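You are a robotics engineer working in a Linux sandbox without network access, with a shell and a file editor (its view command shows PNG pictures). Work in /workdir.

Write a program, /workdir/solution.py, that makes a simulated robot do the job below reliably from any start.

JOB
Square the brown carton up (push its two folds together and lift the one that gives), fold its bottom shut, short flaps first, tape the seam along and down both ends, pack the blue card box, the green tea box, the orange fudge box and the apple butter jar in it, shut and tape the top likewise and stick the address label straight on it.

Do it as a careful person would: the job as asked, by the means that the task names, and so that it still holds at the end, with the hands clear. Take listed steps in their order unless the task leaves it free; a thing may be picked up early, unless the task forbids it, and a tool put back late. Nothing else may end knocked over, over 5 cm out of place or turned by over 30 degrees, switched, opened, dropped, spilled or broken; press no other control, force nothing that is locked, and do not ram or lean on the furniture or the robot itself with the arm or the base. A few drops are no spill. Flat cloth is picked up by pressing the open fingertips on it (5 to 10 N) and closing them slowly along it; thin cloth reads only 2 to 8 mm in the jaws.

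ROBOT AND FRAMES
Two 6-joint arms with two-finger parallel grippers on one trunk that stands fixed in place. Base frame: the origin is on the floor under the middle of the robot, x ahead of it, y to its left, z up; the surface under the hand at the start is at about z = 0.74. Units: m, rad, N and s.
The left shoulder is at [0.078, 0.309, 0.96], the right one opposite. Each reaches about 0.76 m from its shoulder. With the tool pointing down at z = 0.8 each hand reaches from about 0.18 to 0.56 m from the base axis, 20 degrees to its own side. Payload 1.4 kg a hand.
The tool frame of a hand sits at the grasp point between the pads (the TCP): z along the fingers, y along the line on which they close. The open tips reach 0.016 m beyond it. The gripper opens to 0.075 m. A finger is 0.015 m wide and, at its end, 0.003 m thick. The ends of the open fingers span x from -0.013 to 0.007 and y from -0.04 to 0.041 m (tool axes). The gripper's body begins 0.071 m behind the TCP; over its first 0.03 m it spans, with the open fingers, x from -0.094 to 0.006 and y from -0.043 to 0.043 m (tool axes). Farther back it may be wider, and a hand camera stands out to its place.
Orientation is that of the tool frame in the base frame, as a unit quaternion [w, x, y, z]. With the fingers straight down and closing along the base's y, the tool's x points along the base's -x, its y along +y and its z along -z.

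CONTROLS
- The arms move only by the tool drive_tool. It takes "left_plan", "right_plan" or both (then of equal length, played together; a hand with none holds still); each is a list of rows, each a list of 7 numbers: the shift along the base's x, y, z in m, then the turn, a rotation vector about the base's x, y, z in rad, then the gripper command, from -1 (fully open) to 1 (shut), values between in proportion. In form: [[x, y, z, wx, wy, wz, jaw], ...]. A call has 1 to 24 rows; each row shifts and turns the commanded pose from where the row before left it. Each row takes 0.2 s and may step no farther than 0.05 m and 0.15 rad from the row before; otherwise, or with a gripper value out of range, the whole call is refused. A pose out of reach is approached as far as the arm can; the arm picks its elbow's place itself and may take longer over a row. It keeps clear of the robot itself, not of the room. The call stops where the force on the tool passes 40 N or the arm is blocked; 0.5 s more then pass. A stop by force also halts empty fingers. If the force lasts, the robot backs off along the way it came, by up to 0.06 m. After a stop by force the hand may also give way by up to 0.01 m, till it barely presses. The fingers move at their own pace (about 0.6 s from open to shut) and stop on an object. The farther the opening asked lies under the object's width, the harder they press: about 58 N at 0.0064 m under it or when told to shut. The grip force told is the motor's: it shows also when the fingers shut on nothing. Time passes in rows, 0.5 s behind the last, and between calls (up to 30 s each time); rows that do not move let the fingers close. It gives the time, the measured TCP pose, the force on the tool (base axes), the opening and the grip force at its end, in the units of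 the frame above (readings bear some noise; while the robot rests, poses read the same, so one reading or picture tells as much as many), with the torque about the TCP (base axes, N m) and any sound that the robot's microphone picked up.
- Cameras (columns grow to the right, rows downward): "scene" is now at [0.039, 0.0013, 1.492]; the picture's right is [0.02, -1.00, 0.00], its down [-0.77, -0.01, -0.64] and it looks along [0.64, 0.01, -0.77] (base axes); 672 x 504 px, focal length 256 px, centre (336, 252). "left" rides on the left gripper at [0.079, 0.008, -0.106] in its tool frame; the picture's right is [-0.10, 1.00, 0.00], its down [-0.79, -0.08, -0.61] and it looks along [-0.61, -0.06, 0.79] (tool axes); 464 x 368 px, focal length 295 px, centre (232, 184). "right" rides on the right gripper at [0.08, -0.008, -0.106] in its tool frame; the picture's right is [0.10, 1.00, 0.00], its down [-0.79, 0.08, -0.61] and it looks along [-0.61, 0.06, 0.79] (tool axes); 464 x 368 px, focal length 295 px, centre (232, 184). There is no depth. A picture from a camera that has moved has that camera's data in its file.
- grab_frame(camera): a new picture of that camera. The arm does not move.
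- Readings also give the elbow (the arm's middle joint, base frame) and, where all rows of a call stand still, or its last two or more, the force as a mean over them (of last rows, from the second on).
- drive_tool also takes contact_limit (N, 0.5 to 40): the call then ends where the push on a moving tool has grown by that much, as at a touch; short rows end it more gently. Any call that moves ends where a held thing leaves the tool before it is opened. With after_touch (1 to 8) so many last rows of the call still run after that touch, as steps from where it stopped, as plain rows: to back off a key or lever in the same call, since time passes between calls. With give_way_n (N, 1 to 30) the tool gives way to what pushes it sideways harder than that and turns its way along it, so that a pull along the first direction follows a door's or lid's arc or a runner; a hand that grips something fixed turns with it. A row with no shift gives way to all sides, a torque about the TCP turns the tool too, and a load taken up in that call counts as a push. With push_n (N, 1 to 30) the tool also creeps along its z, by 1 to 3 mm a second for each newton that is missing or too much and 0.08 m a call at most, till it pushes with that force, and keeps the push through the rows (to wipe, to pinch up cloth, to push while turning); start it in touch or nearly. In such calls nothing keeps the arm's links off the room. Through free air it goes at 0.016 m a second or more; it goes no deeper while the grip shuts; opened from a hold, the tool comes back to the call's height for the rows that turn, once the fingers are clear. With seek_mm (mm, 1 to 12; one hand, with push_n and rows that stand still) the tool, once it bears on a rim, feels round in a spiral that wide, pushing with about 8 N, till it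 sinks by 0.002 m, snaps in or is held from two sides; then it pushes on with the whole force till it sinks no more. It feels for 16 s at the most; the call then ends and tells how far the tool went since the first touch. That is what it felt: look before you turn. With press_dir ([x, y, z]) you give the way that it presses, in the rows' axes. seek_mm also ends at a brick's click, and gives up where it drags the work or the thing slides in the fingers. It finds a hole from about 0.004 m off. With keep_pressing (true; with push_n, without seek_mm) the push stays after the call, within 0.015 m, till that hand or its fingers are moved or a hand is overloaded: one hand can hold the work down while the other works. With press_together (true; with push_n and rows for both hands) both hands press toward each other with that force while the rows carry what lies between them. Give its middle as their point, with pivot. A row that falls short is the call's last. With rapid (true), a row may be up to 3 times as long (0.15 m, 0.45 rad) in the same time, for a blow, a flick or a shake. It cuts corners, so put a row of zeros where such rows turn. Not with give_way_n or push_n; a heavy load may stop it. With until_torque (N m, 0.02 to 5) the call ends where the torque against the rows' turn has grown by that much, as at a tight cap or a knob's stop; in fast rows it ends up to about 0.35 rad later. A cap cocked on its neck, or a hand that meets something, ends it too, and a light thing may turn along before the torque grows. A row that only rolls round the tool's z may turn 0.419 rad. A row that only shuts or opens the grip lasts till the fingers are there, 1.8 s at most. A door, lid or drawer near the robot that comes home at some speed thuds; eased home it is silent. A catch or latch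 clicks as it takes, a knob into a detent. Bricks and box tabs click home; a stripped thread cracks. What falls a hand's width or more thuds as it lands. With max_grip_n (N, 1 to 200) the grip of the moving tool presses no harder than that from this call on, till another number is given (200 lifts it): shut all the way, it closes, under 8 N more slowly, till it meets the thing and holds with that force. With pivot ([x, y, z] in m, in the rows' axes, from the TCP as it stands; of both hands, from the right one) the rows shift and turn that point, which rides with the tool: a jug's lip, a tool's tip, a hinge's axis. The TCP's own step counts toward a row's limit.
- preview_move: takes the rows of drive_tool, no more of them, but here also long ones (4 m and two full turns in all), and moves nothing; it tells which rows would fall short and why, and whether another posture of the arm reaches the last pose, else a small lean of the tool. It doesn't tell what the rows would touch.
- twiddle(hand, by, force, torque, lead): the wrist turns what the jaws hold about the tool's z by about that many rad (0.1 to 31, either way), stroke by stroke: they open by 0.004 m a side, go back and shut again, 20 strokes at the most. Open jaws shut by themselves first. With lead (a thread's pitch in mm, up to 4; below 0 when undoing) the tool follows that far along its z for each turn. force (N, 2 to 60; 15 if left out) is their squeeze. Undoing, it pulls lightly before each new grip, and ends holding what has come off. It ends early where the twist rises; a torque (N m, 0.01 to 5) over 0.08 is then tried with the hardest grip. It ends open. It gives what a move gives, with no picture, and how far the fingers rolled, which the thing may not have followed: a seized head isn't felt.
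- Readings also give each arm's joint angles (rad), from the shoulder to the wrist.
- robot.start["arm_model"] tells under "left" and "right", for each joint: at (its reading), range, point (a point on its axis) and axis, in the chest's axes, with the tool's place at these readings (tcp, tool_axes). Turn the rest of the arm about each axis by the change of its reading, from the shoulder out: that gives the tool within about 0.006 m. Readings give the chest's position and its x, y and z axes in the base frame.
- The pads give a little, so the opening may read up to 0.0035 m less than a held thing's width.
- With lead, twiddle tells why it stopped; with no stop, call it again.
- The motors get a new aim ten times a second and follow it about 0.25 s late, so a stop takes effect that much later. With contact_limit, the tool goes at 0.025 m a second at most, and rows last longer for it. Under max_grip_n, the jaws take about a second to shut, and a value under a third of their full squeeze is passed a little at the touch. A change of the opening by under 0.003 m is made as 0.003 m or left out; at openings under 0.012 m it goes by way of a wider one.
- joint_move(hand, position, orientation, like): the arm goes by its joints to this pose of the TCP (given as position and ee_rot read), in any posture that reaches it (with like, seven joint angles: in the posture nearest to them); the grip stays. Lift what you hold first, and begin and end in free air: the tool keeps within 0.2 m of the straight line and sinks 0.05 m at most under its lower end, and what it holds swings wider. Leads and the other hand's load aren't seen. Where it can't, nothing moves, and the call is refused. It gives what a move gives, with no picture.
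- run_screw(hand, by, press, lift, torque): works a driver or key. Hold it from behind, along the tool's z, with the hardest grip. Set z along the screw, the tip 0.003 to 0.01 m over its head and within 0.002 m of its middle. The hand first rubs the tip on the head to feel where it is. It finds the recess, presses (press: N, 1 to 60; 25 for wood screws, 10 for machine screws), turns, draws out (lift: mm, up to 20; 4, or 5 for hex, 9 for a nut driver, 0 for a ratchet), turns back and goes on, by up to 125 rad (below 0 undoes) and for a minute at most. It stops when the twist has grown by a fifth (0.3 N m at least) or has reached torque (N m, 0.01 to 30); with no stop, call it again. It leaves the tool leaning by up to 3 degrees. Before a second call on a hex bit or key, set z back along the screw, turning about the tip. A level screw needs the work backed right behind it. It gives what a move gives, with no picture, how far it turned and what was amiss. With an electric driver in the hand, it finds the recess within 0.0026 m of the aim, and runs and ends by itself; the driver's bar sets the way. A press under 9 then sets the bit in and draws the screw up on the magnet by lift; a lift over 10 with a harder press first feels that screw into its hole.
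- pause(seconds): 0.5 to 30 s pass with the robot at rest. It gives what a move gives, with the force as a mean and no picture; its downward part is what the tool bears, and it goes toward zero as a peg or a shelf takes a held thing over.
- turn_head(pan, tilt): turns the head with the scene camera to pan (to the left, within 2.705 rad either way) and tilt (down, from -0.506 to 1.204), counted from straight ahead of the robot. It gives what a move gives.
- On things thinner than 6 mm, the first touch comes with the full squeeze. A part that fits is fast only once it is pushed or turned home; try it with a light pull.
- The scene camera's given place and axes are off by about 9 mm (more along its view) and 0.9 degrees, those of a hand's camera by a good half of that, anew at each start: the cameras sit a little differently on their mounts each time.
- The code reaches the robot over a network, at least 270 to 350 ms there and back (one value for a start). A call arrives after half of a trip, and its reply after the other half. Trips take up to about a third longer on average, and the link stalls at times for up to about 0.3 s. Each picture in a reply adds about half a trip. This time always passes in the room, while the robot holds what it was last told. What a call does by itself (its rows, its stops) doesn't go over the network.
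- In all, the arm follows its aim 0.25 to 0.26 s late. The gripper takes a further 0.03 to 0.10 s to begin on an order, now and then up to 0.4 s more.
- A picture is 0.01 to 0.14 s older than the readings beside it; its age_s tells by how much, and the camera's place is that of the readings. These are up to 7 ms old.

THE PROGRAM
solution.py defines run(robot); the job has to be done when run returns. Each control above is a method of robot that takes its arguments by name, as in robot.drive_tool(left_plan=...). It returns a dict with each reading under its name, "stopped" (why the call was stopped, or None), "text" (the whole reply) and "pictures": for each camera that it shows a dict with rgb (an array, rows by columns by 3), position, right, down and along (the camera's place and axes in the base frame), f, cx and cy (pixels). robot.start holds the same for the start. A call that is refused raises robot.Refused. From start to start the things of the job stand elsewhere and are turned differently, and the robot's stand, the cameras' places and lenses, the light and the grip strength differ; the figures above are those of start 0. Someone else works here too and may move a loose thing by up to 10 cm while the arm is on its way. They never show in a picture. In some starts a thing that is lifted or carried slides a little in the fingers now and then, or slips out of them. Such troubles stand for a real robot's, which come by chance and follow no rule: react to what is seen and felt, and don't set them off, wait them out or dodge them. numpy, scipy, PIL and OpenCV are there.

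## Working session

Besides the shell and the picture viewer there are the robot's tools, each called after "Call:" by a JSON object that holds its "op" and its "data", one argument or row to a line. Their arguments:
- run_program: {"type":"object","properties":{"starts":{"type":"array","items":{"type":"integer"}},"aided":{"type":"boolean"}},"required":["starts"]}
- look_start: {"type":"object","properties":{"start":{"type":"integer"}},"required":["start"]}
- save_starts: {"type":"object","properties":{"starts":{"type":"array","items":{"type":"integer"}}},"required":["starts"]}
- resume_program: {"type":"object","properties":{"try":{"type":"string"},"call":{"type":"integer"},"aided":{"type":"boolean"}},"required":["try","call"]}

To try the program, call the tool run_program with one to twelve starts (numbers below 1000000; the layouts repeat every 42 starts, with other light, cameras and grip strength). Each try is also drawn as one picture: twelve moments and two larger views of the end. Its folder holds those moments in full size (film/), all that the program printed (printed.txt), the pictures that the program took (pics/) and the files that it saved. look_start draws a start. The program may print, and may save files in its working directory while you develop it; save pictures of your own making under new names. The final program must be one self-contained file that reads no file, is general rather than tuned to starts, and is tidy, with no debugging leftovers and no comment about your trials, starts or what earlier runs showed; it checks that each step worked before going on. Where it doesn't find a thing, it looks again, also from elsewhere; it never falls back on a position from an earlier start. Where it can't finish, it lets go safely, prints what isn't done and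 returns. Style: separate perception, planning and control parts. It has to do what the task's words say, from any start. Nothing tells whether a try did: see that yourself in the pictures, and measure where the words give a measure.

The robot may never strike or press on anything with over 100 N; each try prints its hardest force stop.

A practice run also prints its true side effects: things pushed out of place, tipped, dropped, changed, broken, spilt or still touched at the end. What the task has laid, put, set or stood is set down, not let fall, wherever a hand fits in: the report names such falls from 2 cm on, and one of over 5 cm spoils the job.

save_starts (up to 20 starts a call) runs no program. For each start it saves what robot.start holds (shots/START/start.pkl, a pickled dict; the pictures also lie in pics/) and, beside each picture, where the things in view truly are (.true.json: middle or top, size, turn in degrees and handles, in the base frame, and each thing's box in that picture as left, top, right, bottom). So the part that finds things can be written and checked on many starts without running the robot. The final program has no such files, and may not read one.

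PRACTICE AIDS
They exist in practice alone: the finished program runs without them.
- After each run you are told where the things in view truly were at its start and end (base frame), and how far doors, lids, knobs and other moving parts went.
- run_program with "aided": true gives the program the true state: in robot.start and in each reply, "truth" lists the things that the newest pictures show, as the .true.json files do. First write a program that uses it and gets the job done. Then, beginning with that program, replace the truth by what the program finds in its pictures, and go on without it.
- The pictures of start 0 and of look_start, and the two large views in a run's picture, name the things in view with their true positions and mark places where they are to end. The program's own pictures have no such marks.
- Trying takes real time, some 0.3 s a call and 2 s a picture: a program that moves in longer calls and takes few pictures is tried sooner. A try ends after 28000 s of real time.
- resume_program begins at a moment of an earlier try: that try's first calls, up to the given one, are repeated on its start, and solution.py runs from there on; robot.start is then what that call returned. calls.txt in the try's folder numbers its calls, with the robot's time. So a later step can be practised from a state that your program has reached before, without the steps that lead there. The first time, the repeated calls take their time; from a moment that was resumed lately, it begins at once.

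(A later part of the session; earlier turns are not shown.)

View /workdir/v/a.png

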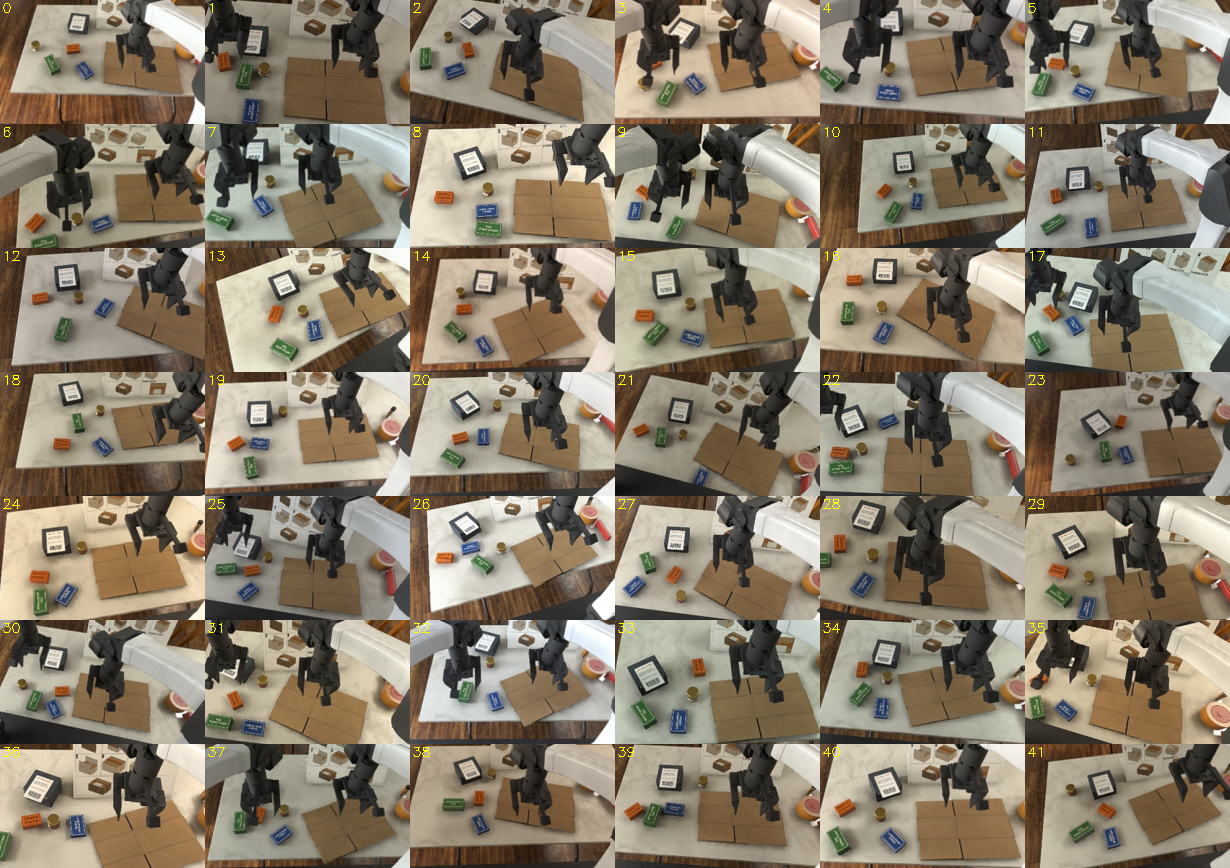

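```bash
cd /workdir; cat lay.py; python3 lay.py; python3 - <<'E'
import pickle,numpy as np
for i in range(0,42,4):
    s=pickle.load(open(f'shots/{i}/start.pkl','rb')); p=s['pictures']['scene']
    print(i,np.round(p['position'],3),p['f'],p['cx'],p['cy'],s.get('head pan, tilt'),[round(s['pictures'][h]['f']) for h in('left','right')],s['left_position'],s['right_position'])
print(s.keys())
E
```

```text
import json,glob,numpy as np,cv2
S=300; W,H=330,250; im=np.full((H*7,W*6,3),255,np.uint8)
for n in range(42):
    T={t['name']:t for f in glob.glob(f'shots/{n}/pics/*.true.json') for t in json.load(open(f))['things']}
    ox,oy=W*(n%6),H*(n//6)
    P=lambda x,y:(int(ox+(0.38-y)*S),int(oy+(0.9-x)*S))
    def rect(c,sz,yaw,col,f=1):
        a=np.radians(yaw);u=np.array([np.cos(a),np.sin(a)]);v=np.array([-u[1],u[0]])
        pts=np.array([P(*(np.array(c[:2])+u*i*sz[0]/2+v*j*sz[1]/2)) for i,j in((1,1),(1,-1),(-1,-1),(-1,1))])
        cv2.fillPoly(im,[pts],col) if f else cv2.polylines(im,[pts],True,col)
    rect((.1,-.1),(.12,.9),0,(200,200,200))
    for k,col in(('blue card box',(255,0,0)),('green tea box',(0,160,0)),('orange fudge box',(0,120,255)),('apple butter jar',(0,200,200)),('label feeder',(60,60,60)),('leaflet',(200,160,160)),('red tape gun',(0,0,255))):
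        if k in T: rect(T[k]['centre'],T[k]['size'],T[k]['yaw'],col)
    I=T['brown carton inside']; a=np.radians(I['yaw']);u=np.array([np.cos(a),np.sin(a)]);v=np.array([-u[1],u[0]])
    rect(np.array(I['top'][:2])+v*.045+u*.08,(.38,.262),I['yaw'],(80,120,160))
    rect((.40,-.2),(.262,.38),0,(0,0,0),0)
    cv2.putText(im,str(n),(ox+3,oy+14),0,.5,0); cv2.rectangle(im,(ox,oy),(ox+W,oy+H),0)
cv2.imwrite('v/a.png',cv2.resize(im,None,fx=.75,fy=.75,interpolation=cv2.INTER_AREA))
0 [3.900e-02 1.000e-03 1.492e+00] 256.4 336.0 252.0 [0.016, 0.876] [295, 295] [0.2792, 0.4323, 0.9562] [0.3497, -0.1828, 0.957]
4 [0.029 0.004 1.481] 322.5 336.0 252.0 [0.058, 1.016] [295, 295] [0.3139, 0.1116, 0.9576] [0.2882, -0.1706, 0.9903]
8 [ 0.026 -0.002  1.478] 306.8 336.0 252.0 [-0.033, 1.056] [295, 295] [0.288, 0.4223, 0.9558] [0.3189, -0.2332, 1.0218]
12 [ 0.027 -0.006  1.479] 295.6 336.0 252.0 [-0.08, 1.044] [295, 295] [0.2986, 0.4028, 0.9555] [0.3459, -0.2435, 0.9929]
16 [0.032 0.005 1.484] 299.0 336.0 252.0 [0.068, 0.97] [295, 295] [0.2625, 0.4634, 0.9551] [0.3037, -0.1385, 0.9576]
20 [ 0.029 -0.002  1.48 ] 267.9 336.0 252.0 [-0.03, 1.023] [295, 295] [0.2764, 0.4451, 0.9562] [0.2926, -0.1602, 1.005]
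24 [ 0.025 -0.012  1.477] 306.0 336.0 252.0 [-0.171, 1.066] [295, 295] [0.2782, 0.4392, 0.9568] [0.3263, -0.2219, 1.0059]
28 [0.026 0.015 1.479] 331.4 336.0 252.0 [0.206, 1.038] [295, 295] [0.2425, 0.4839, 1.026] [0.2673, -0.0558, 0.957]
32 [ 0.03  -0.     1.482] 267.9 336.0 252.0 [-0.005, 1.0] [295, 295] [0.3172, 0.1011, 0.9579] [0.3464, -0.1878, 0.9569]
36 [0.026 0.002 1.473] 342.6 336.0 252.0 [0.033, 1.086] [295, 295] [0.2802, 0.4363, 0.956] [0.2991, -0.149, 0.9915]
40 [0.026 0.003 1.478] 311.6 336.0 252.0 [0.04, 1.058] [295, 295] [0.2788, 0.4402, 0.9572] [0.3543, -0.1749, 0.9582]
dict_keys(['stopped', 'text', 'time', 'left_position', 'left_ee_rot', 'left_force', 'left_wrist_torque', 'left_finger_gap', 'left_finger_force', 'left_joint angles', 'left_elbow', 'right_position', 'right_ee_rot', 'right_force', 'right_wrist_torque', 'right_finger_gap', 'right_finger_force', 'right_joint angles', 'right_elbow', 'chest position', 'chest axes', 'head pan, tilt', 'pictures', 'arm_model'])
```

View /workdir/v/a.png

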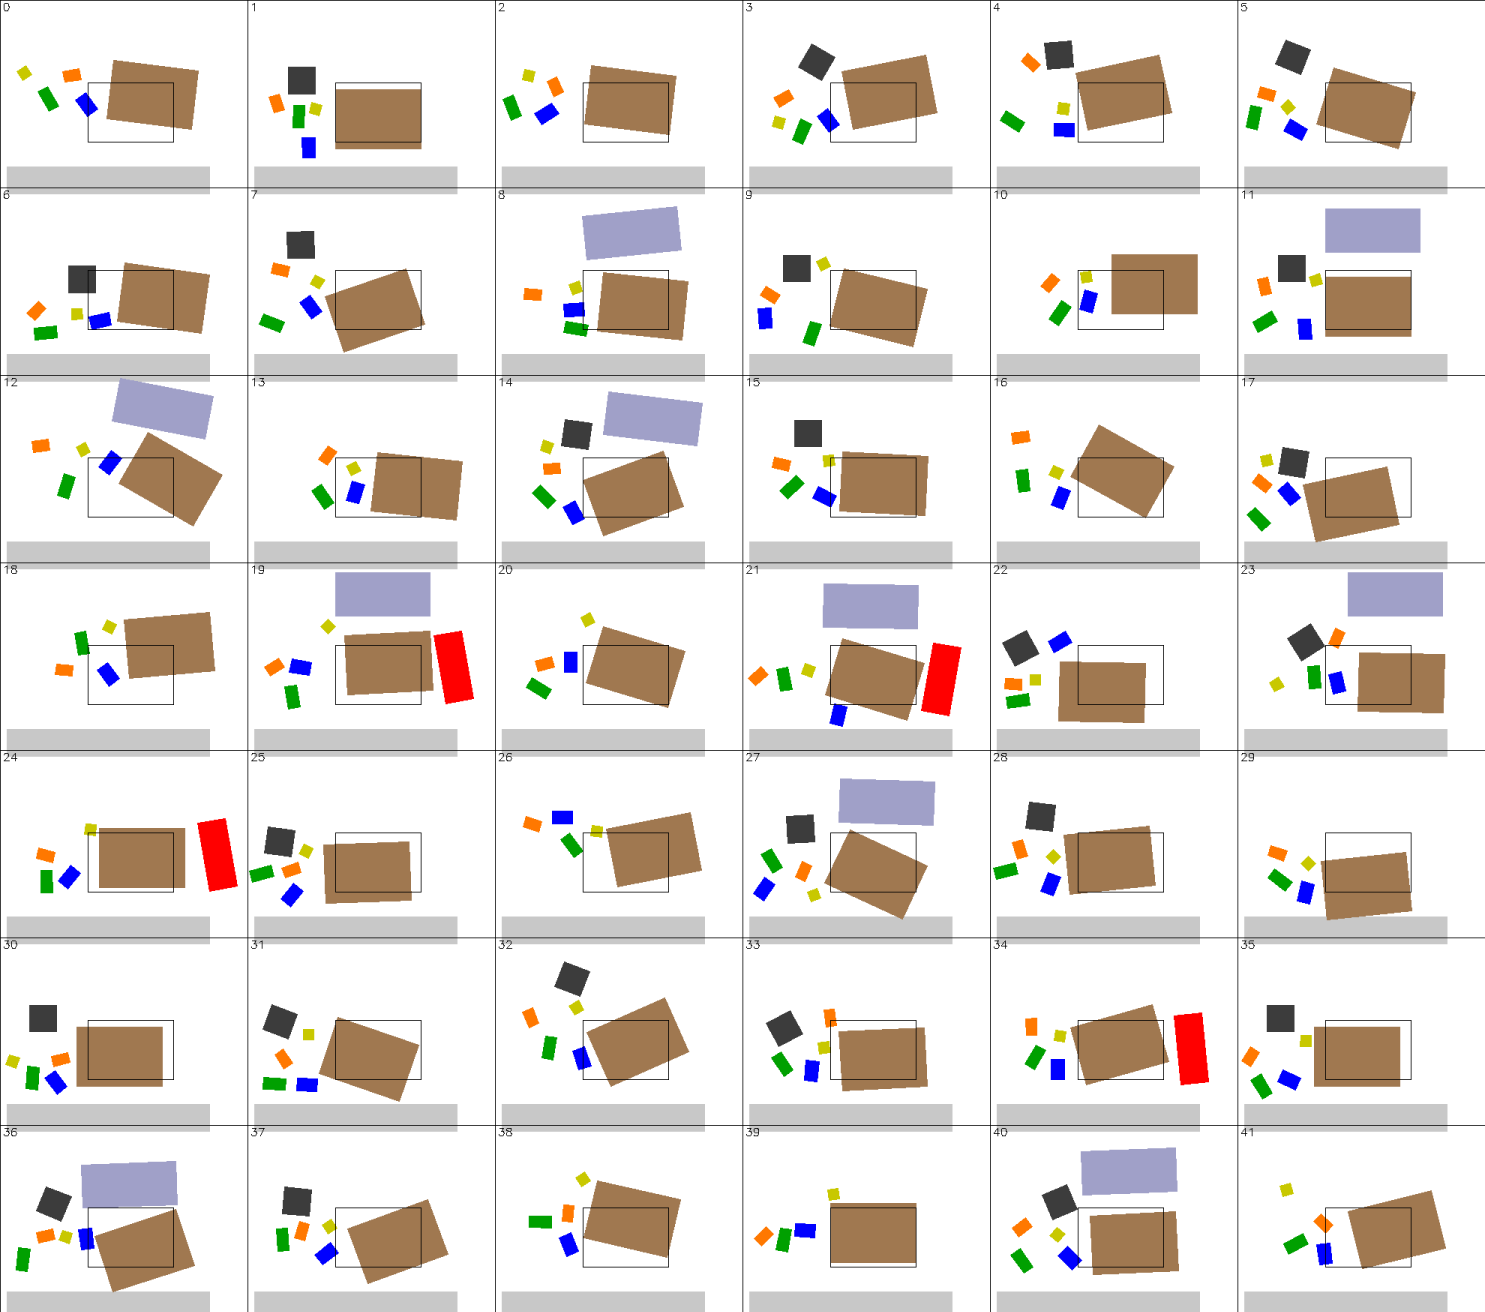

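```bash
cd /workdir
grep BOX runs/036_*/printed.txt | cut -c40-; sed -n '/^def run/,$p' runs/037_*/solution.py; grep BOX runs/037_*/printed.txt | cut -c40- | head -5; python3 - <<'E'
import pickle
l=pickle.load(open('/workdir/runs/037_start19/log.pkl','rb'))[0]
for t in l['truth']:
    if 'brown' in t['name']: print({k:v for k,v in t.items() if k in('name','size','centre','pivot','top')})
E
```

```text
.] left [ 0.04  1.   -0.  ] 10 lbf=67 lw=87 rbf=72 rw=87
.] left [ 0.19  0.98 -0.  ] 11 bbf=7 fbf=5 lbf=67 lw=89 rbf=72 rw=89
.] left [ 0.24  0.97 -0.  ] 10 bbf=7 fbf=6 ftf=-4 lbf=67 lw=89 rbf=72 rw=89
.] left [ 0.24  0.97 -0.  ] 10 bbf=6 fbf=6 ftf=-14 lbf=67 lw=90 rbf=72 rw=90
.] left [0.43 0.9  0.  ] 10 lbf=66 lw=88 rbf=71 rw=88
def run(robot):
    b=Bot(robot)
    shorts(b)
    assert min(t['now'] for t in b.r['truth'] if t['name'].endswith(('left bottom flap','right bottom flap')))>80
    longs(b)

.] left [ 0.04  1.   -0.  ] 10 lbf=67 lw=87 rbf=72 rw=87
.] left [0.05 1.   0.  ] 10 lbf=107 lw=88 rbf=108 rw=88
.] left [ 0.05  1.   -0.  ] 10 lbf=160 lw=87 rbf=161 rw=87
.] left [ 0.03  1.   -0.  ] 10 lbf=104 lw=87 rbf=104 rw=87
.] left [ 0.03  1.   -0.  ] 10 lbf=104 lw=87 rbf=104 rw=87
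{'name': 'brown carton', 'centre': [0.348, -0.142, 0.871], 'size': [0.22, 0.101, 0.004]}
{'name': 'brown carton inside', 'top': [0.43, -0.145, 0.916], 'size': [0.208, 0.148]}
{'name': 'brown carton left bottom flap', 'centre': [0.431, -0.073, 0.934], 'pivot': [0.434, -0.036, 0.918]}
{'name': 'brown carton right bottom flap', 'centre': [0.429, -0.221, 0.931], 'pivot': [0.426, -0.259, 0.918]}
{'name': 'brown carton left wall', 'centre': [0.434, -0.036, 0.871], 'pivot': [0.514, -0.043, 0.871]}
{'name': 'brown carton front bottom flap', 'centre': [0.348, -0.142, 0.963], 'pivot': [0.348, -0.142, 0.922]}
{'name': 'brown carton right wall', 'centre': [0.426, -0.259, 0.871], 'pivot': [0.346, -0.252, 0.871]}
{'name': 'brown carton back bottom flap', 'centre': [0.513, -0.153, 0.963], 'pivot': [0.512, -0.153, 0.922]}
{'name': 'brown carton back wall', 'centre': [0.512, -0.153, 0.871], 'pivot': [0.506, -0.263, 0.871]}
{'name': 'brown carton left top flap', 'centre': [0.434, -0.037, 0.784], 'pivot': [0.434, -0.036, 0.825]}
{'name': 'brown carton right top flap', 'centre': [0.426, -0.259, 0.784], 'pivot': [0.426, -0.259, 0.825]}
```

```bash
cd /workdir
cat > cs.py <<'E'
from vis import *
import json
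S={}
for i in range(46):
    s=pickle.load(open(f'shots/{i}/start.pkl','rb')); p=s['pictures']['scene']; im=p['rgb'].astype(float)
    T={t['name']:t for t in json.load(open(f'shots/{i}/pics/000_scene.true.json'))['things']}
    g=np.array([[x,y,.74] for x in np.arange(.33,.55,.01) for y in np.arange(-.1,.3,.01)]); uv=proj(p,g).astype(int); px=im[uv[:,1],uv[:,0]]
    lum=px.mean(1); sat=px.max(1)/(px.min(1)+1); k=(lum>np.percentile(lum,55))&(sat<1.4); w=np.median(px[k],0)
    S.setdefault('tableRGB',[]).append(w)
    def samp(name,box,sh=.22):
        l,t,r,b=box; dx,dy=(r-l)*sh,(b-t)*sh; q=im[int(t+dy):int(b-dy)+1,int(l+dx):int(r-dx)+1].reshape(-1,3)/w+.02
        f=np.c_[np.log(q[:,0]/q[:,1]),np.log(q[:,1]/q[:,2]),q.mean(1)]; S.setdefault(name,[]).append(np.median(f,0))
    for n in('blue card box','green tea box','orange fudge box','apple butter jar','address label','brown carton left bottom flap','brown carton back bottom flap'):
        if n in T: samp(n,T[n]['box'])
    uv=proj(p,V(.45,.75,0)).astype(int); samp('floor',(*(uv-15),*(uv+15)))
    q=px[k]/w; S.setdefault('table sd',[]).append([np.log(q[:,0]/q[:,1]).std(),np.log(q[:,1]/q[:,2]).std(),q.mean(1).std()])
for n,v in S.items(): print(n,len(v),*[np.round(np.percentile(v,a,axis=0),2) for a in(3,50,97)])
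E
python3 cs.py; python3 - <<'E'
import cv2,numpy as np
a=cv2.imread('/workdir/shots/21/pics/000_scene.png')[120:400,130:600]; b=cv2.imread('/workdir/shots/24/pics/000_scene.png')[90:370,120:590]
cv2.imwrite('/workdir/v/a.png',cv2.resize(np.vstack([a,b]),None,fx=2,fy=2,interpolation=cv2.INTER_CUBIC))
E
```

```text
Traceback (most recent call last):
  File "/workdir/cs.py", line 14, in <module>
    if n in T: samp(n,T[n]['box'])
                      ~~~~^^^^^^^
KeyError: 'box'
```

View /workdir/v/a.png

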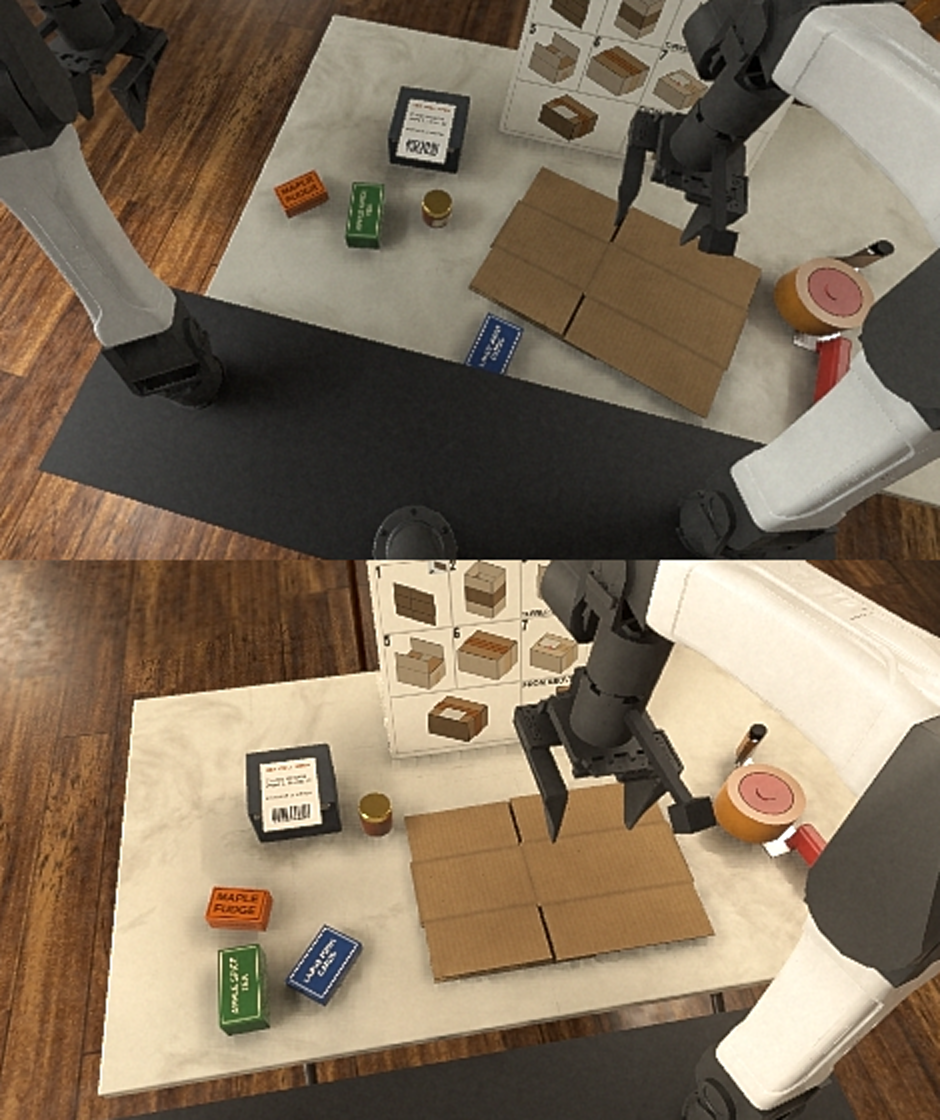

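```bash
cd /workdir && ls
```

```text
__pycache__
aik.py
crop.py
cs.py
dev.py
dry.py
e.py
e_pin.py
fl.py
fr.py
gs.py
hm.py
kin.py
lay.py
lib.py
ls.py
mk.sh
mont.py
pics
runs
s1.py
s2.py
s3.py
s4.py
sc.py
shots
solution.py
start0
tab.py
tl.py
v
vis.py
```

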